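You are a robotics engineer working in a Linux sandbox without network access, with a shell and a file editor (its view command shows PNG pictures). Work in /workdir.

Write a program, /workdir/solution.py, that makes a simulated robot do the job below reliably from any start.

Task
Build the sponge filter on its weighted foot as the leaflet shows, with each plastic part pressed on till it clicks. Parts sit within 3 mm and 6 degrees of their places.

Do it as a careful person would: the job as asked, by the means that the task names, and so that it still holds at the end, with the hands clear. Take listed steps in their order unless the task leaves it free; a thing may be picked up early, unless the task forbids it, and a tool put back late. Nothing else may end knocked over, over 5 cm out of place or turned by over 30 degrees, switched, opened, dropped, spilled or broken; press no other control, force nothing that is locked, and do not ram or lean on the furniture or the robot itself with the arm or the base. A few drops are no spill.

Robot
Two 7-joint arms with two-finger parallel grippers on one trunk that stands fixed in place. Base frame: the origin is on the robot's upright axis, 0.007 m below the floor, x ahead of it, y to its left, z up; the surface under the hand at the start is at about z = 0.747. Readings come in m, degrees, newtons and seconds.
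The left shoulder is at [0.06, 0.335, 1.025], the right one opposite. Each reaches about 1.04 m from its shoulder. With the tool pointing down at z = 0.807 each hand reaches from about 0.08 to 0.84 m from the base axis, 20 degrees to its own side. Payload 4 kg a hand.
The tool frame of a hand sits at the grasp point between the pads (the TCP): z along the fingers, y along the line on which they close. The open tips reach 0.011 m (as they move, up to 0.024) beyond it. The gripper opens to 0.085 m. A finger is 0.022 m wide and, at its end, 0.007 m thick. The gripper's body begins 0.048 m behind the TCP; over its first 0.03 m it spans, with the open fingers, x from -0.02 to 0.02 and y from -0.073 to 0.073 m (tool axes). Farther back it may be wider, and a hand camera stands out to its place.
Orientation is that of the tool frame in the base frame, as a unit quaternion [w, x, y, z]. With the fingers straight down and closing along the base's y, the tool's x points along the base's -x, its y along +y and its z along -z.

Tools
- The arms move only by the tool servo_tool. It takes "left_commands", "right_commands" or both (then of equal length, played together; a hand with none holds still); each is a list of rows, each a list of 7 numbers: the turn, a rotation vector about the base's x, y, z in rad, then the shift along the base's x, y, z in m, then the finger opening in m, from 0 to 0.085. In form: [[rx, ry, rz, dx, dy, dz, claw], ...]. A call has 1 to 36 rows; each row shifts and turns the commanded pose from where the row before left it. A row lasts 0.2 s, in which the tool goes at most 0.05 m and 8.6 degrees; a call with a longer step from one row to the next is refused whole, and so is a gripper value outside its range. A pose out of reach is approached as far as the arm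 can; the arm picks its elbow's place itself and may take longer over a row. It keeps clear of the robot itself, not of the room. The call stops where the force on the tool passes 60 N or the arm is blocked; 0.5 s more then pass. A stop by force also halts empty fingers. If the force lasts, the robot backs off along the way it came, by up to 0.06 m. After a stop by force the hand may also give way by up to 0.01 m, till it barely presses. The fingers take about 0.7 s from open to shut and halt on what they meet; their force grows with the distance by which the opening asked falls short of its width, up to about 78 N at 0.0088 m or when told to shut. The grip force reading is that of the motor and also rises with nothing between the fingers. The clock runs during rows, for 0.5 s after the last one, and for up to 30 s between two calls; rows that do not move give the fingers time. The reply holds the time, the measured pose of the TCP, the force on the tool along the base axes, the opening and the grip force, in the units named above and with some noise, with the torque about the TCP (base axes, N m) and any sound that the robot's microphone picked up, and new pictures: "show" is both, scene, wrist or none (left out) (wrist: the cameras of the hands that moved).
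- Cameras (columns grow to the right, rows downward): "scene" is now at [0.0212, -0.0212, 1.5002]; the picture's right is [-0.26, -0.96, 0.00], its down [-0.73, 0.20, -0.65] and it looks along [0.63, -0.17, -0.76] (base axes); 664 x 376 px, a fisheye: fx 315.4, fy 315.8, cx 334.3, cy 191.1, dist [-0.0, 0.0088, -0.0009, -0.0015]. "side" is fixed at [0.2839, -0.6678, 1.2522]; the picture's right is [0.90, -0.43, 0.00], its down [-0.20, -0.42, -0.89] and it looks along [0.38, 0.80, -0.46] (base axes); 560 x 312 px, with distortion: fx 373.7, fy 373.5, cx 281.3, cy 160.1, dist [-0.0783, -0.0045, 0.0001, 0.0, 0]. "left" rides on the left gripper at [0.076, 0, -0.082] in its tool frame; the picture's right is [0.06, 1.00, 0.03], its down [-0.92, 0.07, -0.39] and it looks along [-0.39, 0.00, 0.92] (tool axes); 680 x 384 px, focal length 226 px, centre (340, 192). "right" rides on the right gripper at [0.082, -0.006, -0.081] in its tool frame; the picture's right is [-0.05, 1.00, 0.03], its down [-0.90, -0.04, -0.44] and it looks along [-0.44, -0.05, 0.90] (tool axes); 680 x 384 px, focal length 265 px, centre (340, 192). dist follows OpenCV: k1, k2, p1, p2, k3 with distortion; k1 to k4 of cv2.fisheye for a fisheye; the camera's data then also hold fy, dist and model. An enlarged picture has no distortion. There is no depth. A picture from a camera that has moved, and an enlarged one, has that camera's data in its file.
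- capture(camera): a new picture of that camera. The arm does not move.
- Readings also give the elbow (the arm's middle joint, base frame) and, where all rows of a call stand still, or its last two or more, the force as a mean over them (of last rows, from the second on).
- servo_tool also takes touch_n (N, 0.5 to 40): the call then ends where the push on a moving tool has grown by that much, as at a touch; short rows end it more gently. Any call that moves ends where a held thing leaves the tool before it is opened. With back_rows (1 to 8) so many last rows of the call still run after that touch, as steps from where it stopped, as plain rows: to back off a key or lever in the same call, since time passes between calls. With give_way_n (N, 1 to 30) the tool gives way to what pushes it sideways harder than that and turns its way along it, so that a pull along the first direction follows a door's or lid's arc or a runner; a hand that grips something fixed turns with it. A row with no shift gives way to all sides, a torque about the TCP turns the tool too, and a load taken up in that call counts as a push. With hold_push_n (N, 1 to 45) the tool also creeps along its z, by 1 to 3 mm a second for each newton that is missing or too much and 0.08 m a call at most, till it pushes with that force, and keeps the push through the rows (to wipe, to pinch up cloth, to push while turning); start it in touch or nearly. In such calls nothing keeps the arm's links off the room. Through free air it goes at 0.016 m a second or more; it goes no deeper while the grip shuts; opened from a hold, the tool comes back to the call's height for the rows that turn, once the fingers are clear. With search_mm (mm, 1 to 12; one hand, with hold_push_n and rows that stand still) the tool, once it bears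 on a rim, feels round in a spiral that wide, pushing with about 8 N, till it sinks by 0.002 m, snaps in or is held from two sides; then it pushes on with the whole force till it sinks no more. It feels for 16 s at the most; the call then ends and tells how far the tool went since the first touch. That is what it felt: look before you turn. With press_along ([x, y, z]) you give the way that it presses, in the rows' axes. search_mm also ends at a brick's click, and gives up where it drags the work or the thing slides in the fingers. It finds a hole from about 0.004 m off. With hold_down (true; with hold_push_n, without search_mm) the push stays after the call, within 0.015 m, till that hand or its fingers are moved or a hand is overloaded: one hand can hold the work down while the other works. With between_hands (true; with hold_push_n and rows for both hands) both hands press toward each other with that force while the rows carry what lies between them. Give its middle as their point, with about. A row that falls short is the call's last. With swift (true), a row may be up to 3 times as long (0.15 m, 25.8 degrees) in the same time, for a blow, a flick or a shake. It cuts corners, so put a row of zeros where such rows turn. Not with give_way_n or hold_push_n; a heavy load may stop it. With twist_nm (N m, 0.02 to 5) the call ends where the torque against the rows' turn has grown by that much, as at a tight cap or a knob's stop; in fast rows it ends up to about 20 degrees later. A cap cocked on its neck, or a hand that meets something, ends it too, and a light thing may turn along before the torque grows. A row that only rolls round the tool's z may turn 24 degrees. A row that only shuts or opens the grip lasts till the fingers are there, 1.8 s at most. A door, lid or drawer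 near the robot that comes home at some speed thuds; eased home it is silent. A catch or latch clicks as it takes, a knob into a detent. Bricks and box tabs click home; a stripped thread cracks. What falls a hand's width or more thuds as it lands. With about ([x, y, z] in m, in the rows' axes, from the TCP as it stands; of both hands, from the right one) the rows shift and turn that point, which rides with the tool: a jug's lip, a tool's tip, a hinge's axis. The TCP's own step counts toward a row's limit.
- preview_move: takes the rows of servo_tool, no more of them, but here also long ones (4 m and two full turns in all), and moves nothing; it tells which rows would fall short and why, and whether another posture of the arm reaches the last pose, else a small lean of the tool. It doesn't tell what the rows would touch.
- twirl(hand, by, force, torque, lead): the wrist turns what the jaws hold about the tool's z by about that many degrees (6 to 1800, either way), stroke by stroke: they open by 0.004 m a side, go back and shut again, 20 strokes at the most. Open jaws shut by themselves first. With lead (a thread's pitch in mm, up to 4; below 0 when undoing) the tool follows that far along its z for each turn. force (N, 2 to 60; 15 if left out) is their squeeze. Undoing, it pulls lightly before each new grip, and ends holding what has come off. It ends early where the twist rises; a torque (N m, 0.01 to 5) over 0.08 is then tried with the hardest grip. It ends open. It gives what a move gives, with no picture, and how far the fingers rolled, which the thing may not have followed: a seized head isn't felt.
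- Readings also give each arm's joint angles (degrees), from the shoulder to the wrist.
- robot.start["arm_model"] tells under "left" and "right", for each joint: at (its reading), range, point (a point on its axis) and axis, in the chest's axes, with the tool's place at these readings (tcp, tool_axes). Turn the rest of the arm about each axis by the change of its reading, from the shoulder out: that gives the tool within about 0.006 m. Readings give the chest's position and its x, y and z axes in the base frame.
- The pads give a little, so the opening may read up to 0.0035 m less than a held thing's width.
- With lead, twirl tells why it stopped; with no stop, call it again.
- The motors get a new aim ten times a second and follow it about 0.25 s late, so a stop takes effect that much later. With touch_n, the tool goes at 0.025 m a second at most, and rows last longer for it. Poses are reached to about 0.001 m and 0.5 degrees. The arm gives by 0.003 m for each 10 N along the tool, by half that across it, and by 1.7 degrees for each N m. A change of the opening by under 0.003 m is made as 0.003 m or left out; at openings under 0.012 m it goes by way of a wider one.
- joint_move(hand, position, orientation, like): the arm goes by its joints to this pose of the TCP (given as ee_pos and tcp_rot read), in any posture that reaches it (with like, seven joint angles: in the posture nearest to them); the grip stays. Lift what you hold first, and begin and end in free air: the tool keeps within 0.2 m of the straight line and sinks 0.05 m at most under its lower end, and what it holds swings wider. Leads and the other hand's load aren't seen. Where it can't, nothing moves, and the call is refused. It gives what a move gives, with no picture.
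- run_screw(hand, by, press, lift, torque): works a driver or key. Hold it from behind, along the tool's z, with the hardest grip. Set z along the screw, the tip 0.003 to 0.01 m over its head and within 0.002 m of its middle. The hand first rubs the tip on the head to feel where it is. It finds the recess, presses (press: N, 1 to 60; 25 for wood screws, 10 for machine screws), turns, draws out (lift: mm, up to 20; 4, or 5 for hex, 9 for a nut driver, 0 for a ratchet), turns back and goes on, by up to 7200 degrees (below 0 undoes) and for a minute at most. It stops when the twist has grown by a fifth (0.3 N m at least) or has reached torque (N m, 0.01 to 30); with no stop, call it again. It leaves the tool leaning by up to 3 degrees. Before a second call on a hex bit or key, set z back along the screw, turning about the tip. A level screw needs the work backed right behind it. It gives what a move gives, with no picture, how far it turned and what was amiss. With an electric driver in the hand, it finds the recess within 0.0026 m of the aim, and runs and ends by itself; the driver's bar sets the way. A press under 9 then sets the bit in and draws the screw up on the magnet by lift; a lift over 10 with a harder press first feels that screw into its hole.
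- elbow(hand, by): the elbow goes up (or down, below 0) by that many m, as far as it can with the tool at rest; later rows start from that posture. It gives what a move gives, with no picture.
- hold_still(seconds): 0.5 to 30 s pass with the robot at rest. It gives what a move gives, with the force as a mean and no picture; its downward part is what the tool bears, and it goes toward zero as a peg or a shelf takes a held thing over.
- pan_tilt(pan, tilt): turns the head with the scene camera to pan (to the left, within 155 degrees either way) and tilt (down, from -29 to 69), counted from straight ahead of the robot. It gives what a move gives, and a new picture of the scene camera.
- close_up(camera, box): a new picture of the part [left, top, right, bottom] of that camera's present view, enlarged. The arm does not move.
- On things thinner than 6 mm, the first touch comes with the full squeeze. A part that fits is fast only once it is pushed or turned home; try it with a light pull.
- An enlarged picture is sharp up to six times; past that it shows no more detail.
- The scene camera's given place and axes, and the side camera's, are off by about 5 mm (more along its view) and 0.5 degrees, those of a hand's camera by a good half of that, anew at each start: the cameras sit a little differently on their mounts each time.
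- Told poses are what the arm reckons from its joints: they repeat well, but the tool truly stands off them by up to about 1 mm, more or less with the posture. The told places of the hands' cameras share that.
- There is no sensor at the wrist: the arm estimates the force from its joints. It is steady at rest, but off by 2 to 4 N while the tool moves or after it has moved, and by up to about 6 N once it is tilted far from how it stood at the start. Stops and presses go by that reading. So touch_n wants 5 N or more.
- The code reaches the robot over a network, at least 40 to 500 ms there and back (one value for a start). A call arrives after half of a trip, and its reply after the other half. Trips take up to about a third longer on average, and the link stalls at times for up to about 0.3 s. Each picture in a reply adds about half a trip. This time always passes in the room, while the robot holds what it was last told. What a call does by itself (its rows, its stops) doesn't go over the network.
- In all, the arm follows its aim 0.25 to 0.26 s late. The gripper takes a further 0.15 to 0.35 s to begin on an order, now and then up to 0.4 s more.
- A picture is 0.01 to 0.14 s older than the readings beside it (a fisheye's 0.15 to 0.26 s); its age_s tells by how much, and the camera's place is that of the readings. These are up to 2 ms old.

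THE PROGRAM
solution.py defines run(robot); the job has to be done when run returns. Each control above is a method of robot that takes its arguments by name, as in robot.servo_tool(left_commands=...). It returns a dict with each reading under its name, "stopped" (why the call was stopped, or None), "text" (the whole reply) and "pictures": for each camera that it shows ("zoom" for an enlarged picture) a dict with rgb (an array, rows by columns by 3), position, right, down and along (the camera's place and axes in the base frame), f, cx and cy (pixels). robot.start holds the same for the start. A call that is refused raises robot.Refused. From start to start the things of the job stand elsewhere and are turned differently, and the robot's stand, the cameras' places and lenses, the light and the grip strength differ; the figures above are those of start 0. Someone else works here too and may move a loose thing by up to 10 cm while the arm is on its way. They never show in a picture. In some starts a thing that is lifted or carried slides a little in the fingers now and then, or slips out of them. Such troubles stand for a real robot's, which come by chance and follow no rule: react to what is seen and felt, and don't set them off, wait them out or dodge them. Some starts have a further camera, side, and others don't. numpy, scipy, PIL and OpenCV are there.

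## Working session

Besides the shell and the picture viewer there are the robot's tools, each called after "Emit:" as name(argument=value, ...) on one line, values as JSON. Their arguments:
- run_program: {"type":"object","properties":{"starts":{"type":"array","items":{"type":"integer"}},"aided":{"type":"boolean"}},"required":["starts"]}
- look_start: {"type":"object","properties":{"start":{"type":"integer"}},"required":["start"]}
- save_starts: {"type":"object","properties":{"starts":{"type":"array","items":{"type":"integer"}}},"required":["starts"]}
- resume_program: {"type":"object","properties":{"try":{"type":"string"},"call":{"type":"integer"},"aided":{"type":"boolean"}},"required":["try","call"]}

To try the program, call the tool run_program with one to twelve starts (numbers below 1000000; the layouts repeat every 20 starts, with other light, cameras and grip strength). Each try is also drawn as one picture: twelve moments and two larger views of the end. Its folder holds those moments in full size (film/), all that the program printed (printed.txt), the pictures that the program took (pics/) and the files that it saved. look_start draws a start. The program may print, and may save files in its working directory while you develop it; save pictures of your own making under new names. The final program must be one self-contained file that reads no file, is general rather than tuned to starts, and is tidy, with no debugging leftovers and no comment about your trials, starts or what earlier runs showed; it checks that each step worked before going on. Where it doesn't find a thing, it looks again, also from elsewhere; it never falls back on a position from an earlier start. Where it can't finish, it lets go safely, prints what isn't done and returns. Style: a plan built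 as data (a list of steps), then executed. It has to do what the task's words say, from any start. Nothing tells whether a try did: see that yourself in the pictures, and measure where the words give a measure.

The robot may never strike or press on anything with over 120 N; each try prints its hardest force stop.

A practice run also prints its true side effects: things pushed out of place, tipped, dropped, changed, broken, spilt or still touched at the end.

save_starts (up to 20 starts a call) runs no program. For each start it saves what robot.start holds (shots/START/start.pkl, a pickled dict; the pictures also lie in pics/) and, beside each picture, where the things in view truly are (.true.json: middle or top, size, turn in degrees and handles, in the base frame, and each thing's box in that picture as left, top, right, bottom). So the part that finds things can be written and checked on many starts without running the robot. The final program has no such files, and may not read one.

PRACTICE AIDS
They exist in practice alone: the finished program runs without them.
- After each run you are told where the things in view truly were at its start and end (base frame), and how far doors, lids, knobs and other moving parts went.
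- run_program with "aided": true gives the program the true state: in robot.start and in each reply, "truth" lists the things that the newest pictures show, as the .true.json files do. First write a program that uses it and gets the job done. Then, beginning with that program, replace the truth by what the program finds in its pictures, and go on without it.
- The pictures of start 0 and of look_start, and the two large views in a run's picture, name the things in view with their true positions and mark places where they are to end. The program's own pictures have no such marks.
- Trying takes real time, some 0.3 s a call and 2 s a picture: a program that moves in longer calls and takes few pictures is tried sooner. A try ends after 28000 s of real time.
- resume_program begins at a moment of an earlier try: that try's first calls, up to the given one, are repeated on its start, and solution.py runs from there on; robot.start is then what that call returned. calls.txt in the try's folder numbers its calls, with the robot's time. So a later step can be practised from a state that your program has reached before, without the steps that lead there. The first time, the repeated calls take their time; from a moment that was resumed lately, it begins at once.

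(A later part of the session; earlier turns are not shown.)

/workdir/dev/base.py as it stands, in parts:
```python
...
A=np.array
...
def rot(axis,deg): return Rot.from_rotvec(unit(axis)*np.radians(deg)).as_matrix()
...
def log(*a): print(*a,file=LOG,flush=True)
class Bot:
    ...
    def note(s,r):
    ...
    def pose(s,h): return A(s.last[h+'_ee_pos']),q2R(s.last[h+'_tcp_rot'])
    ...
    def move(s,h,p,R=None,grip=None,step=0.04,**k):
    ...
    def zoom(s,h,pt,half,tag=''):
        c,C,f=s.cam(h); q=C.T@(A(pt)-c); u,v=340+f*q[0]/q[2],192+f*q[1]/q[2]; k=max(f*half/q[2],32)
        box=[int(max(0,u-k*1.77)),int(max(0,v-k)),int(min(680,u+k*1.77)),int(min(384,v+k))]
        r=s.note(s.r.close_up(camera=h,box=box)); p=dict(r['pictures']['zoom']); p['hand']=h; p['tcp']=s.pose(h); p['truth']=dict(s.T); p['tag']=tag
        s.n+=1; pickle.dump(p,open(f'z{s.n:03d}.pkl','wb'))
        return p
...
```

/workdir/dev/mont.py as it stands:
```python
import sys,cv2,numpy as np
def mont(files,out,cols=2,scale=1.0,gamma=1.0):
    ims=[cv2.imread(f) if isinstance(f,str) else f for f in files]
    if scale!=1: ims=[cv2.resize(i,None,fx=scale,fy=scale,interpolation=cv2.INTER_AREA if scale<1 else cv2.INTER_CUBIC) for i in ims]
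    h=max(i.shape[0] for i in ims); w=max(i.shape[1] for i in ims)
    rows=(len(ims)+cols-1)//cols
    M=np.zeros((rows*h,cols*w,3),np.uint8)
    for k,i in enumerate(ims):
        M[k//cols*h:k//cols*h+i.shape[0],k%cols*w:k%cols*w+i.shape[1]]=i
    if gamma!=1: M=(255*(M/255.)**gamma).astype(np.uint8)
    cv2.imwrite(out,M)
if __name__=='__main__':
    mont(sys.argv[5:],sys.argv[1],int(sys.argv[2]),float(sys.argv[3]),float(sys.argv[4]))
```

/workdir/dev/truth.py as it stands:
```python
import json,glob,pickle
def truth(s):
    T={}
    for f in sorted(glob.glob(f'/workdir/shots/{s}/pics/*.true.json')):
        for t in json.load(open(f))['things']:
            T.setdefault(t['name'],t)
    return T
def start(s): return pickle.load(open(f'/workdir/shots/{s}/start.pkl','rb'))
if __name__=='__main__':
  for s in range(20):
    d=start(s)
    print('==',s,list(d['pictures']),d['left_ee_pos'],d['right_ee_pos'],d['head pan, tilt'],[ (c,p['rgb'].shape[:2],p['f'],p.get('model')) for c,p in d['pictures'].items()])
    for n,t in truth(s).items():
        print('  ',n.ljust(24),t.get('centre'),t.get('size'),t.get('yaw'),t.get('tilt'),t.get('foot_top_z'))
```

View /workdir/v/a.png

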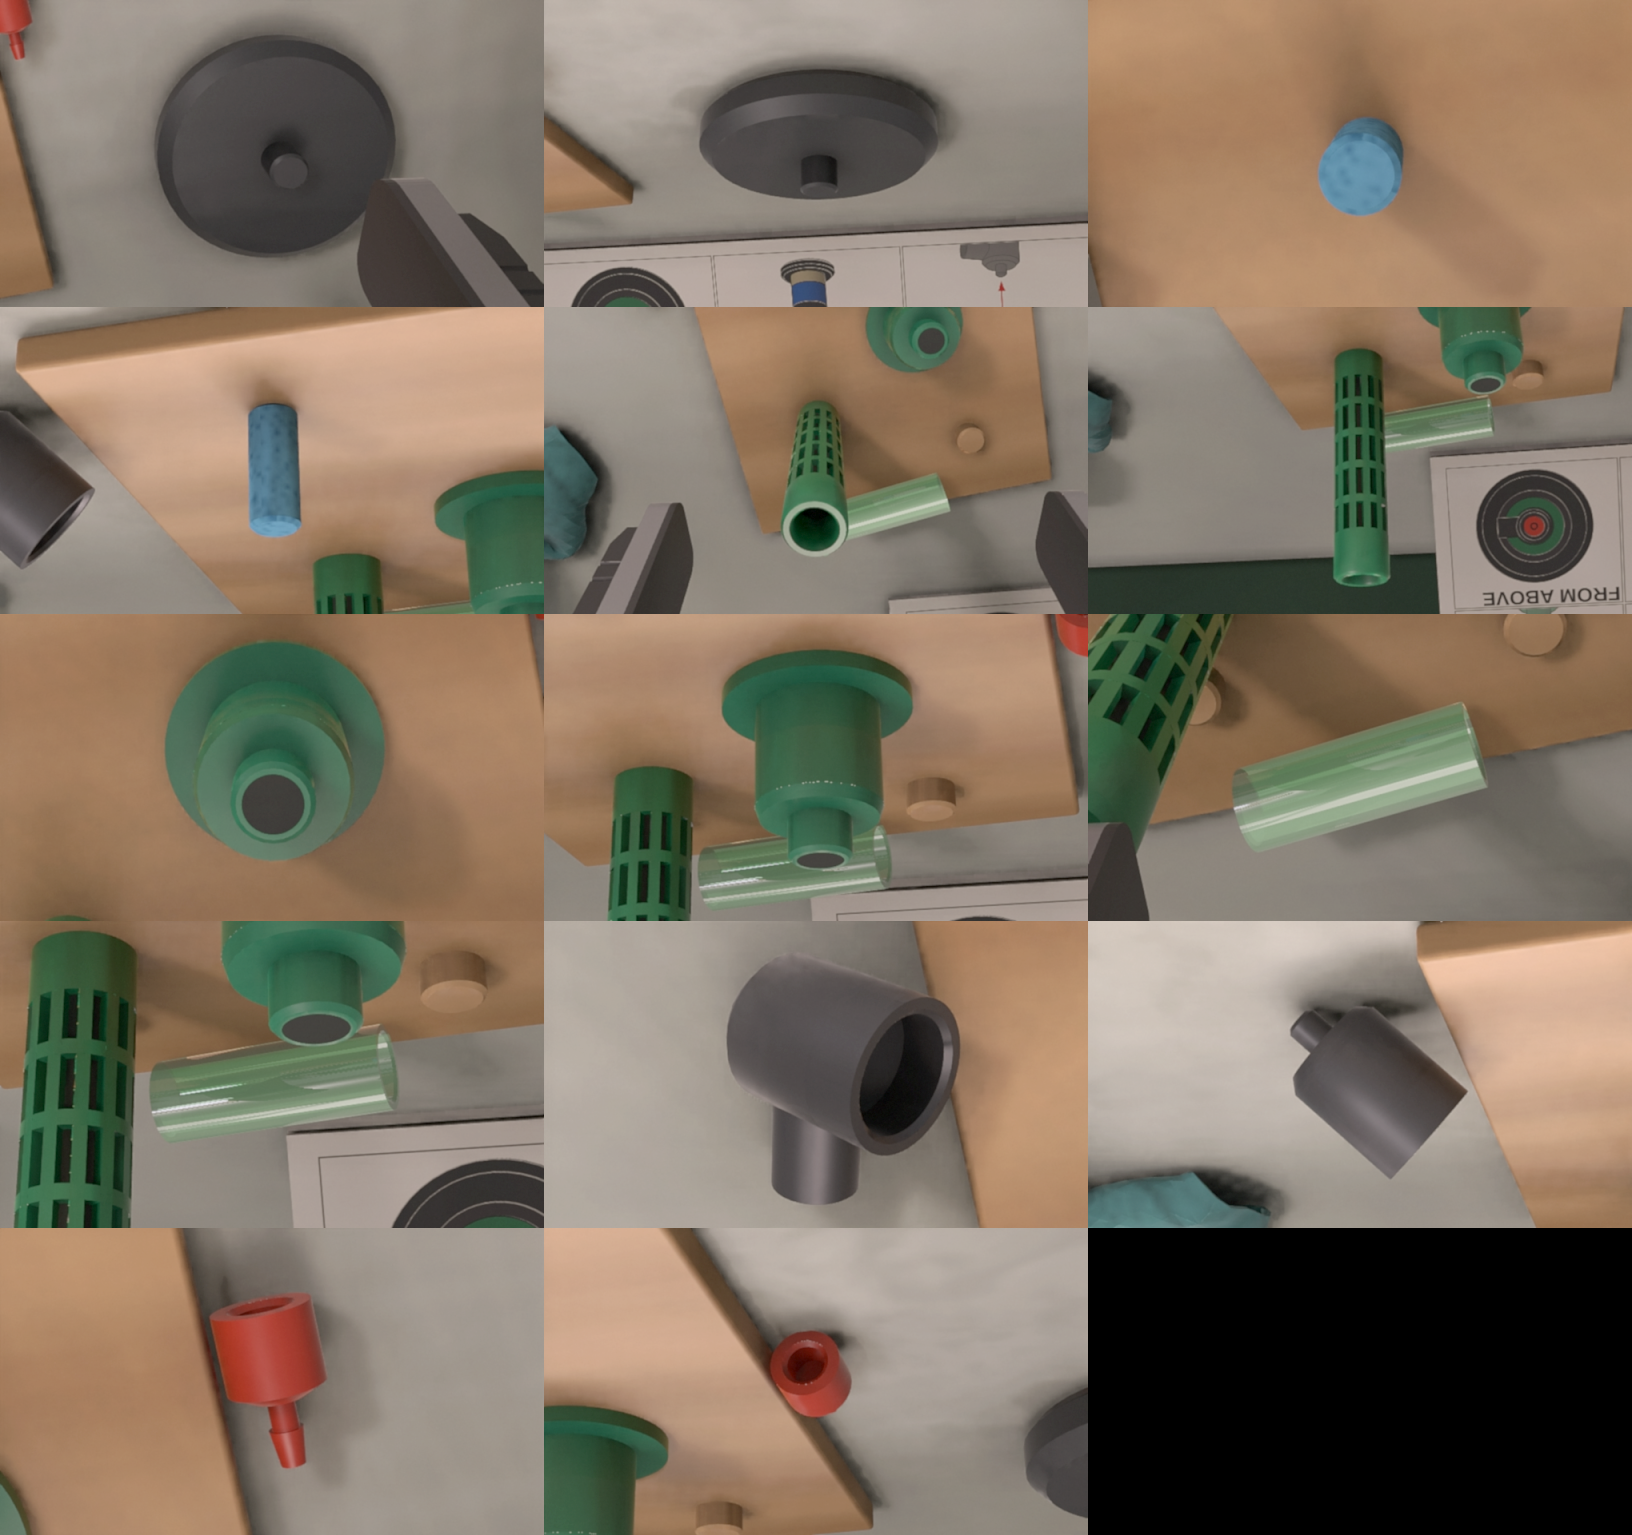

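Emit:
save_starts(starts=[100,101,102,103,104,105,106,107,108,109,110,111,112,113,114,115,116,117,118,119])

```text
shots/100: start.pkl, pics/000_scene.true.json, pics/000_right.true.json, pics/000_left.true.json, pics/000_side.true.json
shots/101: start.pkl, pics/000_scene.true.json, pics/000_right.true.json, pics/000_left.true.json, pics/000_side.true.json
shots/102: start.pkl, pics/000_scene.true.json, pics/000_right.true.json, pics/000_left.true.json, pics/000_side.true.json
shots/103: start.pkl, pics/000_scene.true.json, pics/000_right.true.json, pics/000_left.true.json, pics/000_side.true.json
shots/104: start.pkl, pics/000_scene.true.json, pics/000_right.true.json, pics/000_left.true.json, pics/000_side.true.json
shots/105: start.pkl, pics/000_scene.true.json, pics/000_right.true.json, pics/000_left.true.json, pics/000_side.true.json
shots/106: start.pkl, pics/000_scene.true.json, pics/000_right.true.json, pics/000_left.true.json, pics/000_side.true.json
shots/107: start.pkl, pics/000_scene.true.json, pics/000_right.true.json, pics/000_left.true.json, pics/000_side.true.json
shots/108: start.pkl, pics/000_scene.true.json, pics/000_right.true.json, pics/000_left.true.json, pics/000_side.true.json
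shots/109: start.pkl, pics/000_scene.true.json, pics/000_right.true.json, pics/000_left.true.json, pics/000_side.true.json
shots/110: start.pkl, pics/000_scene.true.json, pics/000_right.true.json, pics/000_left.true.json, pics/000_side.true.json
shots/111: start.pkl, pics/000_scene.true.json, pics/000_right.true.json, pics/000_left.true.json, pics/000_side.true.json
shots/112: start.pkl, pics/000_scene.true.json, pics/000_right.true.json, pics/000_left.true.json, pics/000_side.true.json
shots/113: start.pkl, pics/000_scene.true.json, pics/000_right.true.json, pics/000_left.true.json, pics/000_side.true.json
shots/114: start.pkl, pics/000_scene.true.json, pics/000_right.true.json, pics/000_left.true.json, pics/000_side.true.json
shots/115: start.pkl, pics/000_scene.true.json, pics/000_right.true.json, pics/000_left.true.json, pics/000_side.true.json
shots/116: start.pkl, pics/000_scene.true.json, pics/000_right.true.json, pics/000_left.true.json, pics/000_side.true.json
shots/117: start.pkl, pics/000_scene.true.json, pics/000_right.true.json, pics/000_left.true.json, pics/000_side.true.json
shots/118: start.pkl, pics/000_scene.true.json, pics/000_right.true.json, pics/000_left.true.json, pics/000_side.true.json
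shots/119: start.pkl, pics/000_scene.true.json, pics/000_right.true.json, pics/000_left.true.json, pics/000_side.true.json
```

```bash
cd /workdir && cat > /tmp/a.py <<'E'
import sys; sys.path.insert(0,'dev')
from truth import *
import collections, numpy as np
sz=collections.defaultdict(set)
for s in list(range(20))+list(range(100,120)):
    for n,t in truth(s).items(): sz[n].add(str(t.get('size')))
print(dict(sz))
for s in (0,100,1,101):
    d=start(s); print(s,list(d['pictures']),d['left_ee_pos'],d['right_ee_pos'])
    print([(n[:8],t['centre'],t.get('yaw'),t.get('tilt')) for n,t in truth(s).items()])
for n in sz:
    L=[truth(s)[n] for s in list(range(20))+list(range(100,120)) if n in truth(s)]
    c=np.array([t['centre'] for t in L]); print(n,len(L),c.min(0),c.max(0),sorted(set(t.get('tilt',0) for t in L)))
from scipy.spatial.transform import Rotation as Rot
for h in('left','right'):
  M=[]
  for s in list(range(20))+list(range(100,120)):
    d=start(s); q=d[h+'_tcp_rot']; R=Rot.from_quat([*q[1:],q[0]]).as_matrix(); p=d['pictures'][h]
    M.append([*(R.T@(p['position']-d[h+'_ee_pos'])),*(R.T@p['along']),p['f'],*p['rgb'].shape[:2],*d[h+'_ee_pos'],*np.abs(q),'dist' in p])
  print(np.round(np.min(M,0),3).tolist(),np.round(np.max(M,0),3).tolist(),sep='\n')
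print(set((start(s)['pictures']['scene'].get('model'),start(s)['pictures']['scene']['rgb'].shape) for s in range(100,120)))
E
python3 /tmp/a.py
```

```text
{'weighted filter foot': {'[0.09, 0.09, 0.028]'}, 'ceramic ring': {'[0.057, 0.057, 0.02]'}, 'coarse sponge': {'[0.057, 0.057, 0.036]'}, 'fine sponge': {'[0.057, 0.057, 0.028]'}, 'air stone': {'[0.012, 0.012, 0.03]'}, 'slotted core': {'[0.022, 0.022, 0.1]'}, 'sponge cap': {'[0.046, 0.046, 0.042]'}, 'lift tube': {'[0.02, 0.02, 0.056]'}, 'outlet spout': {'[0.042, 0.027, 0.04]'}, 'air inlet': {'[0.016, 0.016, 0.026]'}, 'sponge board': {'[0.16, 0.21, 0.009]'}, 'tube board': {'[0.16, 0.21, 0.017]'}, 'teal t-shirt': {'None'}, 'sponge filter leaflet': {'[0.42, 0.193, 0.265]'}, 'orange towel': {'None'}}
0 ['scene', 'right', 'left', 'side'] [0.5249, 0.1403, 1.0225] [0.5001, -0.2132, 1.0329]
[('weighted', [0.699, 0.025, 0.761], 95.0, 0), ('ceramic ', [0.561, 0.247, 0.766], -110.0, 0), ('coarse s', [0.662, 0.219, 0.774], -134.0, 0), ('fine spo', [0.729, 0.312, 0.77], -41.0, 0), ('air ston', [0.606, -0.201, 0.771], 71.0, 0), ('slotted ', [0.719, -0.184, 0.806], -46.0, 0), ('sponge c', [0.671, -0.136, 0.777], -17.0, 0), ('lift tub', [0.764, -0.148, 0.766], -17.0, 90), ('outlet s', [0.627, -0.271, 0.761], -5.0, 130), ('air inle', [0.645, -0.073, 0.755], -80.0, 90), ('sponge b', [0.662, 0.268, 0.752], -83.0, 0), ('tube boa', [0.669, -0.159, 0.756], -80.0, 0), ('teal t-s', [0.767, -0.436, 0.782], None, None), ('sponge f', [0.916, 0.068, 0.88], -86.0, 0)]
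100 ['scene', 'right', 'left', 'side'] [0.5298, 0.1236, 1.0032] [0.504, -0.2029, 1.0219]
[('weighted', [0.699, 0.025, 0.761], 95.0, 0), ('ceramic ', [0.561, 0.247, 0.766], -110.0, 0), ('coarse s', [0.662, 0.219, 0.774], -134.0, 0), ('fine spo', [0.729, 0.312, 0.77], -41.0, 0), ('air ston', [0.606, -0.201, 0.771], 71.0, 0), ('slotted ', [0.719, -0.184, 0.806], -46.0, 0), ('sponge c', [0.671, -0.136, 0.777], -17.0, 0), ('lift tub', [0.764, -0.148, 0.766], -14.0, 90), ('outlet s', [0.633, -0.281, 0.759], 14.0, 90), ('air inle', [0.64, -0.055, 0.755], 69.0, 90), ('tube boa', [0.669, -0.159, 0.756], -80.0, 0), ('sponge b', [0.662, 0.268, 0.752], -83.0, 0), ('sponge f', [0.916, 0.068, 0.88], -86.0, 0), ('teal t-s', [0.767, -0.436, 0.782], None, None)]
1 ['scene', 'right', 'left', 'side'] [0.4921, 0.2302, 1.0308] [0.5304, -0.2673, 0.9951]
[('weighted', [0.638, 0.108, 0.746], 178.0, 0), ('ceramic ', [0.517, 0.356, 0.751], -98.0, 0), ('coarse s', [0.648, 0.21, 0.756], 79.0, 13), ('fine spo', [0.693, 0.372, 0.755], 58.0, 0), ('air ston', [0.603, -0.132, 0.756], -100.0, 0), ('slotted ', [0.682, -0.173, 0.791], -91.0, 0), ('sponge c', [0.526, -0.071, 0.762], 108.0, 0), ('lift tub', [0.591, -0.204, 0.75], 22.0, 90), ('outlet s', [0.641, -0.199, 0.753], -15.0, 90), ('air inle', [0.72, -0.051, 0.749], 46.0, 90), ('tube boa', [0.629, -0.126, 0.74], -88.0, 0), ('sponge b', [0.592, 0.315, 0.736], -99.0, 0), ('teal t-s', [0.709, -0.414, 0.767], None, None)]
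101 ['scene', 'right', 'left', 'side'] [0.4799, 0.2544, 0.9983] [0.4909, -0.2329, 1.0071]
[('weighted', [0.638, 0.108, 0.746], 178.0, 0), ('ceramic ', [0.517, 0.356, 0.751], -98.0, 0), ('coarse s', [0.648, 0.21, 0.756], 79.0, 13), ('fine spo', [0.693, 0.372, 0.755], 58.0, 0), ('air ston', [0.603, -0.132, 0.756], -100.0, 0), ('slotted ', [0.682, -0.173, 0.791], -91.0, 0), ('sponge c', [0.526, -0.071, 0.762], 108.0, 0), ('lift tub', [0.591, -0.204, 0.75], 22.0, 90), ('outlet s', [0.641, -0.199, 0.753], -15.0, 90), ('air inle', [0.72, -0.051, 0.749], 46.0, 90), ('sponge b', [0.592, 0.314, 0.736], -99.0, 0), ('tube boa', [0.629, -0.126, 0.74], -88.0, 0), ('teal t-s', [0.709, -0.414, 0.767], None, None)]
weighted filter foot 40 [ 0.587 -0.23   0.744] [0.741 0.177 0.761] [0]
ceramic ring 40 [ 0.517 -0.108  0.749] [0.759 0.389 0.766] [0, 12, 13]
coarse sponge 40 [ 0.533 -0.08   0.753] [0.878 0.369 0.774] [0, 9, 10, 12, 13]
fine sponge 40 [ 0.537 -0.044  0.752] [0.82  0.451 0.77 ] [0, 9, 10, 17, 18]
air stone 40 [ 0.535 -0.513  0.748] [0.743 0.043 0.771] [0]
slotted core 40 [ 0.638 -0.509  0.789] [ 0.823 -0.035  0.806] [0]
sponge cap 40 [ 0.526 -0.422  0.758] [ 0.794 -0.002  0.777] [0]
lift tube 40 [ 0.548 -0.416  0.748] [0.869 0.011 0.766] [90]
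outlet spout 40 [ 0.491 -0.559  0.742] [0.791 0.021 0.763] [90, 91, 108, 115, 130]
air inlet 40 [ 0.521 -0.469  0.741] [ 0.776 -0.051  0.762] [90]
sponge board 36 [ 0.592 -0.014  0.735] [0.788 0.388 0.752] [0]
tube board 37 [ 0.595 -0.466  0.739] [ 0.743 -0.047  0.756] [0]
teal t-shirt 29 [ 0.668 -0.742  0.765] [ 0.828 -0.343  0.782] [0]
sponge filter leaflet 4 [ 0.862 -0.099  0.871] [0.916 0.068 0.88 ] [0]
orange towel 3 [0.669 0.385 0.751] [0.767 0.625 0.767] [0]
[0.074, -0.004, -0.086, -0.501, -0.06, 0.864, 225.5, 384.0, 680.0, 0.375, -0.022, 0.978, 0.0, 0.0, 1.0, 0.0, 0.0]
[0.085, 0.008, -0.079, -0.352, 0.065, 0.936, 284.6, 384.0, 680.0, 0.543, 0.483, 1.091, 0.002, 0.002, 1.0, 0.001, 0.0]
[0.075, -0.007, -0.086, -0.505, -0.069, 0.862, 226.1, 384.0, 680.0, 0.295, -0.598, 0.986, 0.0, 0.0, 1.0, 0.0, 0.0]
[0.085, 0.005, -0.079, -0.352, 0.065, 0.935, 286.1, 384.0, 680.0, 0.536, -0.098, 1.084, 0.002, 0.002, 1.0, 0.001, 0.0]
{('fisheye', (376, 664, 3))}
```

```bash
cd /workdir && cat >> dev/base.py <<'E'
def orient(heading,tilt,roll=0):
    return rot(Z,heading)@rot([0,1,0],-tilt)@np.diag([1.,-1,-1])@rot(Z,roll)
def fish(p,P):
    q=(A(P)-p['position'])@np.c_[p['right'],p['down'],p['along']]
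    r=np.hypot(q[:,0],q[:,1]); t=np.arctan2(r,q[:,2]); k=p['dist']; t=t*(1+k[0]*t**2+k[1]*t**4+k[2]*t**6+k[3]*t**8)
    return np.c_[p['cx']+p['f']*t*q[:,0]/r,p['cy']+p['fy']*t*q[:,1]/r]
def save(b,r,tag,h=None):
    p=dict(list(r['pictures'].values())[0]); p['hand']=h; p['tcp']=b.pose(h) if h else None; p['truth']=dict(b.T); p['tag']=tag
    if h: p['gap']=b.last[h+'_finger_gap']
    b.n+=1; pickle.dump(p,open(f'z{b.n:03d}.pkl','wb')); return p
def st(b,h,tag=''): r=b.last; log(tag,h,r['stopped'],r['time'],r[h+'_ee_pos'],r[h+'_joint angles'],r[h+'_elbow'],r.get(h+" joints allow a turn about the tool's z of"))
SH={'left':A([0.06,0.335,1.025]),'right':A([0.06,-0.335,1.025])}
E
cat dev/base.py > solution.py; cat >> solution.py <<'E'
def run(robot):
    t0=time.time()
    b=Bot(robot)
    for h,s in(('left',1),('right',-1)):
        b.move(h,[0.42,0.3*s,1.08],orient(0,0,180-90*s)); st(b,h)
        b.move(h,[0.42,0.3*s,1.08],orient(0,40)); st(b,h)
        save(b,b.note(robot.capture(camera=h)),'full',h)
        for y in(-1,1):
            P,R=b.pose(h); b.zoom(h,P+R@A([0,0.046*y,-0.004]),0.022,'finger')
        b.move(h,[0.33,0.46*s,1.08],orient(20*s,20)); st(b,h)
    sc=save(b,b.note(robot.pan_tilt(pan=0,tilt=47)),'scene')
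    for y0,y1 in((0.17,0.65),(-0.25,0.21),(-0.72,-0.21)):
        uv=fish(sc,[[x,y,0.74] for x in(0.40,1.0) for y in(y0,y1)])
        p=save(b,b.note(robot.close_up(camera='scene',box=[*map(float,uv.min(0)),*map(float,uv.max(0))])),'tile'); log(p['f'],p['cx'],p['cy'])
    f=A(b.T['weighted filter foot']['centre'])
    uv=fish(sc,[f+[x,y,z] for x,z in((0.08,0),(0.3,0.27)) for y in(-0.3,0.3)])
    save(b,b.note(robot.close_up(camera='scene',box=[*map(float,uv.min(0)),*map(float,uv.max(0))])),'leaflet')
    for h,s,names in (('right',-1,['weighted filter foot','air stone','slotted core','sponge cap','lift tube','outlet spout','air inlet']),('left',1,['weighted filter foot','ceramic ring','coarse sponge','fine sponge'])):
        m=np.mean([b.T[n]['centre'] for n in names],0); d=m-SH[h]; hd=np.degrees(np.arctan2(d[1],d[0]))
        for side in(-1,1):
            p=m+rot(Z,hd)@A([-0.14,0.15*side,0]); p[2]=1.06
            b.move(h,p,orient(hd,35)); st(b,h)
            for n in names: b.zoom(h,b.T[n]['centre'],max(b.T[n]['size'])*0.5+0.03,n)
        for tilt in (60,90,105):
            b.move(h,f+[0,0,0.28],orient(-45*s,tilt)); st(b,h,tilt)
        r=robot.preview_move(**{h+'_commands':[[0,0,0,0,0,0.05,0.085],[0,0,0,0.6,0,0,0.085],[0,0,0,-0.6,0,0,0.085]]}); log({k:v for k,v in r.items() if k!='truth'})
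        r=robot.preview_move(**{h+'_commands':[[0,0,0,0,0,0.05,0.085]]}); log({k:v for k,v in r.items() if k!='truth'})
        b.move(h,[0.33,0.46*s,1.08],orient(20*s,20)); st(b,h)
        r=robot.preview_move(**{h+'_commands':[[0,0,1.5,0,0,0,0.085]]*4}); log({k:v for k,v in r.items() if k!='truth'})
    log(time.time()-t0)
E
```

```text
(no output)
```

Emit:
run_program(starts=[1,4], aided=true)

```text
start 1: the program ran to its end; ended at 62 s after 57 calls; force stops 0; side effects: none; picture: runs/005_start1/film.png
truly, at the start (base frame, m): weighted filter foot middle [0.638, 0.108, 0.746], turned 178.0 degrees; ceramic ring middle [0.517, 0.356, 0.751], turned -98.0 degrees; coarse sponge middle [0.648, 0.21, 0.756], turned 79.0 degrees; fine sponge middle [0.693, 0.372, 0.755], turned 58.0 degrees; air stone middle [0.603, -0.132, 0.756], turned -100.0 degrees; slotted core middle [0.682, -0.173, 0.791], turned -91.0 degrees; sponge cap middle [0.526, -0.071, 0.762], turned 108.0 degrees; lift tube middle [0.591, -0.204, 0.75], turned 22.0 degrees; outlet spout middle [0.641, -0.199, 0.753], turned -15.0 degrees; air inlet middle [0.72, -0.051, 0.749], turned 46.0 degrees; tube board middle [0.629, -0.126, 0.74], turned -88.0 degrees; sponge board middle [0.592, 0.315, 0.736], turned -99.0 degrees; teal t-shirt middle [0.709, -0.414, 0.767], its own corners (two of the hem, then the upper outer ends) [[0.734, -0.473, 0.733], [0.687, -0.423, 0.733], [0.719, -0.308, 0.733], [0.748, -0.389, 0.733]], the middle of its top edge [0.731, -0.398, 0.808], 17% lying open
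truly, at the end (base frame, m): weighted filter foot middle [0.638, 0.108, 0.746], turned 178.0 degrees; ceramic ring middle [0.517, 0.356, 0.751], turned -98.0 degrees; coarse sponge middle [0.648, 0.21, 0.756], turned 79.0 degrees; fine sponge middle [0.693, 0.372, 0.755], turned 58.0 degrees; air stone middle [0.603, -0.132, 0.756], turned -100.0 degrees; slotted core middle [0.682, -0.173, 0.791], turned -91.0 degrees; sponge cap middle [0.526, -0.071, 0.762], turned 108.0 degrees; lift tube middle [0.591, -0.204, 0.75], turned 22.0 degrees; outlet spout middle [0.641, -0.199, 0.753], turned -15.0 degrees; air inlet middle [0.72, -0.051, 0.749], turned 46.0 degrees; sponge board middle [0.592, 0.315, 0.736], turned -99.0 degrees; sponge filter leaflet middle [0.884, -0.001, 0.864], turned -94.0 degrees

start 4: the program ran to its end; ended at 44 s after 57 calls; force stops 0; side effects: none; picture: runs/005_start4/film.png
truly, at the start (base frame, m): weighted filter foot middle [0.735, -0.23, 0.756], turned -132.0 degrees; ceramic ring middle [0.725, -0.108, 0.757], turned -152.0 degrees; coarse sponge middle [0.878, 0.041, 0.769], turned 111.0 degrees; fine sponge middle [0.679, 0.05, 0.763], turned -145.0 degrees; air stone middle [0.557, -0.513, 0.766], turned 72.0 degrees; slotted core middle [0.71, -0.509, 0.801], turned 107.0 degrees; sponge cap middle [0.709, -0.422, 0.772], turned 98.0 degrees; lift tube middle [0.611, -0.416, 0.761], turned -58.0 degrees; outlet spout middle [0.667, -0.537, 0.763], turned -177.0 degrees; air inlet middle [0.636, -0.348, 0.75], turned -11.0 degrees; tube board middle [0.672, -0.466, 0.75], turned -103.0 degrees; sponge board middle [0.788, -0.014, 0.746], turned -93.0 degrees; teal t-shirt middle [0.673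, -0.742, 0.777], its own corners (two of the hem, then the upper outer ends) [[0.682, -0.806, 0.743], [0.649, -0.745, 0.743], [0.711, -0.642, 0.743], [0.717, -0.728, 0.743]], the middle of its top edge [0.698, -0.732, 0.818], 17% lying open
truly, at the end (base frame, m): weighted filter foot middle [0.735, -0.23, 0.756], turned -132.0 degrees; ceramic ring middle [0.725, -0.108, 0.757], turned -152.0 degrees; coarse sponge middle [0.878, 0.041, 0.769], turned 111.0 degrees; fine sponge middle [0.679, 0.05, 0.763], turned -145.0 degrees; air stone middle [0.557, -0.513, 0.766], turned 72.0 degrees; slotted core middle [0.71, -0.509, 0.801], turned 107.0 degrees; sponge cap middle [0.709, -0.422, 0.772], turned 98.0 degrees; lift tube middle [0.611, -0.416, 0.761], turned -58.0 degrees; outlet spout middle [0.667, -0.537, 0.763], turned -177.0 degrees; air inlet middle [0.636, -0.348, 0.75], turned -11.0 degrees; tube board middle [0.672, -0.466, 0.75], turned -103.0 degrees
```

```bash
cd /workdir; ls runs; cut -c1-900 runs/*_start4/log.txt; tail -1 runs/*_start1/log.txt
```

```text
002_start0
003_start0
005_start1
005_start4
 left None 3.0 [0.4196, 0.3005, 1.081] [12.7, 6.6, 9.6, 93.1, -1.3, 80.2, 86.8] [0.1089, 0.324, 1.4432] [90.0, -270.0]
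 left None 6.2 [0.4208, 0.2997, 1.0786] [-5.4, -18.1, -10.1, 127.8, 0.3, 30.4, -5.5] [-0.0709, 0.3228, 1.424] [260.0, -250.0]
 left None 8.1 [0.3288, 0.4602, 1.0808] [-12.7, -16.8, 11.8, 116.9, 1.7, 59.5, 4.3] [-0.058, 0.309, 1.428] [250.0, -270.0]
 right None 10.7 [0.4347, -0.3462, 1.0667] [44.8, 59.3, 125.8, 94.3, -52.2, 117.3, -175.3] [0.3291, -0.0842, 1.2348] [0.0, -360.0]
 right None 11.5 [0.4336, -0.3475, 1.0668] [44.6, 59.2, 125.8, 94.5, -52.1, 117.3, -175.5] [0.3299, -0.085, 1.2359] [0.0, -360.0]
 right None 12.6 [0.4316, -0.349, 1.0658] [44.3, 59.1, 125.7, 94.9, -52.0, 117.4, -175.4] [0.3311, -0.087, 1.2369] [0.0, -360.0]
998.1 803.8 250.0
1173.0 304.3 247.0
922.5 -156.0 255.8
 right None 15.1 [0.4316, -0.3511, 1.0649] [44.2, 59.2, 126.0, 95.4, -52.3, 117.1, -175.8] [0.332, -0.0881, 1.2358] [0.0, -360.0]
 right None 16.6 [0.4316, -0.351, 1.0649] [44.2, 59.2, 126.0, 95.4, -52.2, 117.1, -175.8] [0.3318, -0.0871, 1.2359] [0.0, -360.0]
60 right None 18.2 [0.4315, -0.3523, 1.064] [44.0, 58.9, 125.9, 96.0, -52.5, 116.8, -175.4] [0.3319, -0.0889, 1.2379] [0.0, -360.0]
90 right None 19.0 [0.4327, -0.3524, 1.0629] [44.0, 59.0, 125.7, 96.0, -52.7, 116.8, -175.5] [0.3321, -0.089, 1.2371] [0.0, -360.0]
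105 right None 19.8 [0.4327, -0.3524, 1.063] [43.6, 58.9, 125.6, 95.9, -52.8, 117.1, -175.8] [0.3331, -0.0908, 1.2379] [0.0, -360.0]
{'stopped': None, 'text': 'right hand would fall short: row 1, 2, 3 (row 1: joint 6, 7 at its end (1 is at the shoulder); short by 0.046 m and 0.0 degrees; another posture of the arm reaches the last pose)', 'right hand would fall short': 'row 1, 2, 3 (row 1: joint 6, 7 at its end (1 is at the shoulder); short by 0.046 m and 0.0 degrees; another posture of the arm reaches the last pose)', 'pictures': {}}
{'stopped': None, 'text': 'right hand would fall short: row 1 (row 1: joint 6, 7 at its end (1 is at the shoulder); short by 0.046 m and 0.0 degrees; another posture of the arm reaches the last pose)', 'right hand would fall short': 'row 1 (row 1: joint 6, 7 at its end (1 is at the shoulder); short by 0.046 m and 0.0 degrees; another posture of the arm reaches the last pose)', 'pictures': {}}
 right None 20.7 [0.4315, -0.3535, 1.062] [43.1, 59.2, 126.2, 96.7, -53.3, 117.5, -175.2] [0.336, -0.0921, 1.2362] [0.0, -360.0]
{'stopped': None, 'text': 'every row is in reach', 'every row is in reach': '', 'pictures': {}}
 left None 25.3 [0.5584, -0.1211, 1.0593] [28.2, 31.4, -31.0, 76.6, 38.5, 47.2, -40.5] [0.254, 0.233, 1.3859] [230.0, -190.0]
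 left None 28.7 [0.7071, 0.1365, 1.0604] [-12.6, 35.1, -44.3, 75.4, 25.2, 44.0, -1.7] [0.2911, 0.3889, 1.3719] [200.0, -220.0]
60 left None 32.5 [0.7352, -0.2288, 1.0372] [26.3, 51.3, -25.1, 61.1, 38.6, 12.5, -19.7] [0.356, 0.1909, 1.29] [220.0, -240.0]
90 left None 35.0 [0.7347, -0.2302, 1.035] [38.9, 56.1, 3.8, 79.6, 11.1, -46.6, -10.9] [0.3351, 0.1148, 1.2588] [340.0, -350.0]
105 left None 36.7 [0.7355, -0.2298, 1.0367] [38.3, 65.3, 3.3, 75.7, 8.0, -66.8, -8.3] [0.3632, 0.0971, 1.1999] [310.0, -330.0]
{'stopped': None, 'text': 'left hand would fall short: row 2, 3 (row 2: joint 4 at its end (1 is at the shoulder); short by 0.417 m and 0.0 degrees; another posture of the arm reaches the last pose)', 'left hand would fall short': 'row 2, 3 (row 2: joint 4 at its end (1 is at the shoulder); short by 0.417 m and 0.0 degrees; another posture of the arm reaches the last pose)', 'pictures': {}}
{'stopped': None, 'text': 'every row is in reach', 'every row is in reach': '', 'pictures': {}}
 left None 43.9 [0.3293, 0.4588, 1.0803] [54.7, -34.3, 42.9, 117.8, -145.1, -72.9, 140.9] [-0.0689, 0.5251, 1.3749] [70.0, -350.0]
{'stopped': None, 'text': 'every row is in reach', 'every row is in reach': '', 'pictures': {}}
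45.68788695335388
57.25922679901123
```

```bash
cd /workdir && cat > /tmp/a.py <<'E'
import sys; sys.path.insert(0,'dev')
from truth import *
import numpy as np
from scipy.spatial.transform import Rotation as Rot
np.set_printoptions(precision=4,suppress=True)
for s in (0,4):
 for h in('left','right'):
  m=start(s)['arm_model'][h]
  R=np.eye(3); t=np.zeros(3); P=[];X=[]
  for a,p,q in zip(m['axis'],m['point'],m['at']):
    P.append(R@p+t); X.append(R@a)
    r=Rot.from_rotvec(np.array(a)*np.radians(-q)).as_matrix()
    t=t+R@(np.array(p)-r@p); R=R@r
  print(h); print(np.c_[P,X]); print(R@m['tcp']+t); print(R@np.array(m['tool_axes']).T)
E
python3 /tmp/a.py | head -26; ls runs/005_start4/pics | head -30 | tr '\n' ' '; python3 dev/mont.py v/a.png 2 1 0.6 runs/005_start4/pics/001_left.png runs/005_start4/pics/00[23]_zoom.png runs/005_start4/film/08*
```

```text
left
[[ 0.06    0.33   -0.1284  0.      0.     -1.    ]
 [ 0.06    0.3354  0.     -0.0001  1.      0.    ]
 [ 0.06    0.3418  0.2103 -0.0001  0.      1.    ]
 [ 0.0601  0.3354  0.4208 -0.0002  1.     -0.    ]
 [ 0.06    0.329   0.6292 -0.0001 -0.0001  1.    ]
 [ 0.0601  0.3288  0.7351 -0.0001  1.      0.    ]
 [ 0.0601  0.3286  0.9025 -0.     -0.      1.    ]]
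[0.0601 0.3286 1.0446]
[[-1.  0. -0.]
 [-0. -1. -0.]
 [-0. -0.  1.]]
right
[[ 0.06   -0.33   -0.1284  0.      0.      1.    ]
 [ 0.06   -0.3353  0.     -0.      1.      0.    ]
 [ 0.0599 -0.3417  0.2103  0.      0.0001 -1.    ]
 [ 0.0599 -0.3354  0.4207 -0.      1.     -0.    ]
 [ 0.06   -0.329   0.6292  0.     -0.     -1.    ]
 [ 0.0599 -0.3289  0.7351 -0.      1.      0.    ]
 [ 0.0599 -0.3287  0.9026  0.      0.     -1.    ]]
[ 0.0599 -0.3287  1.0446]
[[-1.     -0.     -0.    ]
 [ 0.     -1.     -0.    ]
 [-0.     -0.0001  1.    ]]
left
[[ 0.06    0.33   -0.1284  0.      0.     -1.    ]
000_left.json 000_left.png 000_right.json 000_right.png 000_scene.json 000_scene.png 000_side.json 000_side.png 004_left.json 004_left.png 005_zoom.json 005_zoom.png 006_zoom.json 006_zoom.png 011_right.json 011_right.png 012_zoom.json 012_zoom.png 013_zoom.json 013_zoom.png 015_scene.json 015_scene.png 016_zoom.json 016_zoom.png 017_zoom.json 017_zoom.png 018_zoom.json 018_zoom.png 019_zoom.json 019_zoom.png [ WARN:0@0.011] global loadsave.cpp:275 findDecoder imread_('runs/005_start4/pics/001_left.png'): can't open/read file: check file path/integrity
[ WARN:0@0.011] global loadsave.cpp:275 findDecoder imread_('runs/005_start4/pics/00[23]_zoom.png'): can't open/read file: check file path/integrity
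Traceback (most recent call last):
  File "/workdir/dev/mont.py", line 13, in <module>
    mont(sys.argv[5:],sys.argv[1],int(sys.argv[2]),float(sys.argv[3]),float(sys.argv[4]))
    ~~~~^^^^^^^^^^^^^^^^^^^^^^^^^^^^^^^^^^^^^^^^^^^^^^^^^^^^^^^^^^^^^^^^^^^^^^^^^^^^^^^^^
  File "/workdir/dev/mont.py", line 5, in mont
    h=max(i.shape[0] for i in ims); w=max(i.shape[1] for i in ims)
  File "/workdir/dev/mont.py", line 5, in <genexpr>
    h=max(i.shape[0] for i in ims); w=max(i.shape[1] for i in ims)
          ^^^^^^^
AttributeError: 'NoneType' object has no attribute 'shape'
```

View /workdir/v/a.png

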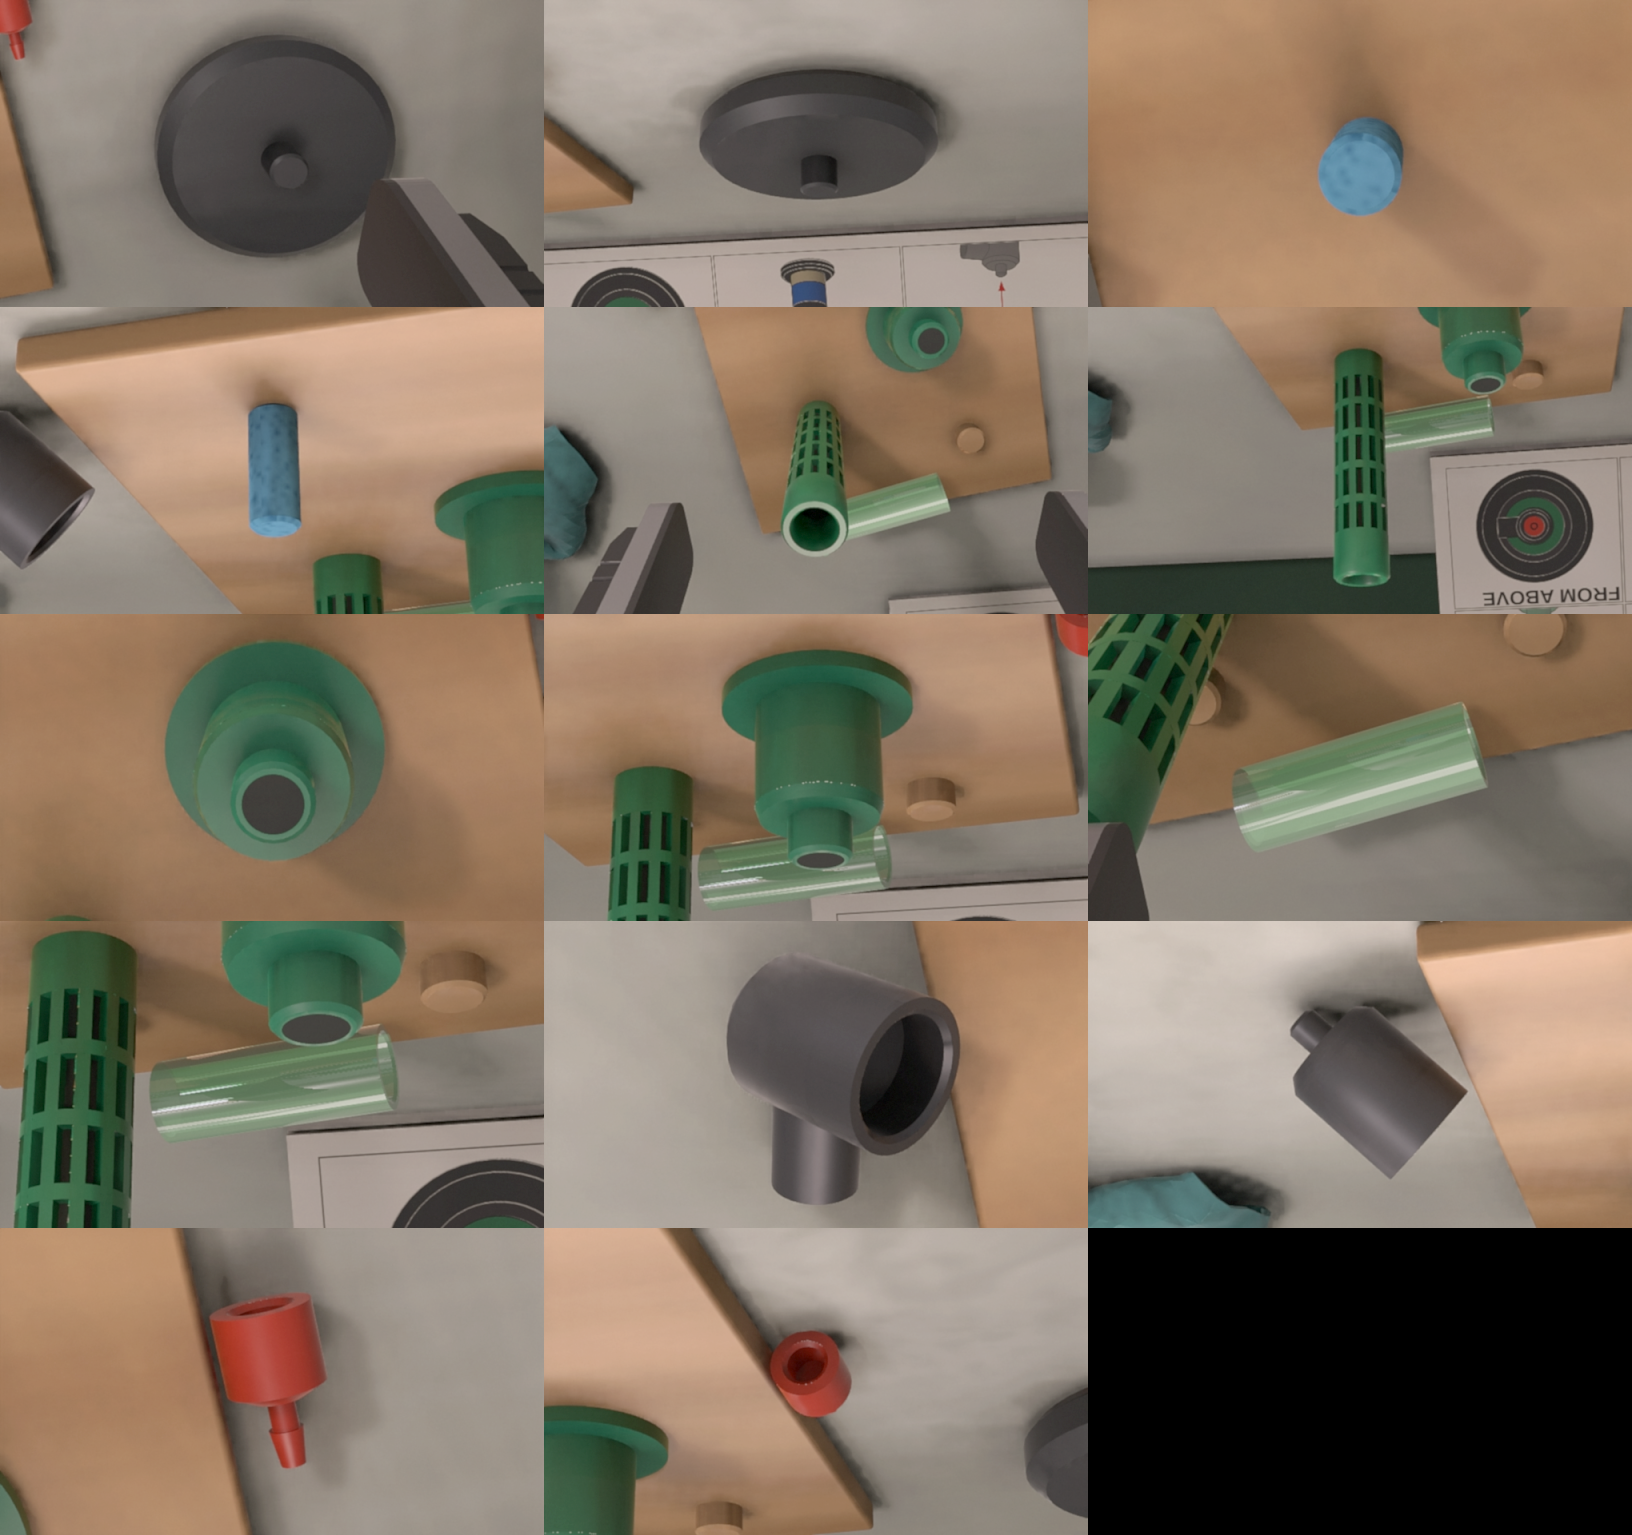

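```bash
cd /workdir && rm v/a.png; python3 dev/mont.py v/a.png 2 1 0.6 runs/005_start4/pics/004_left.png runs/005_start4/pics/00[56]_zoom.png runs/005_start4/film/08*
```

```text
(no output)
```

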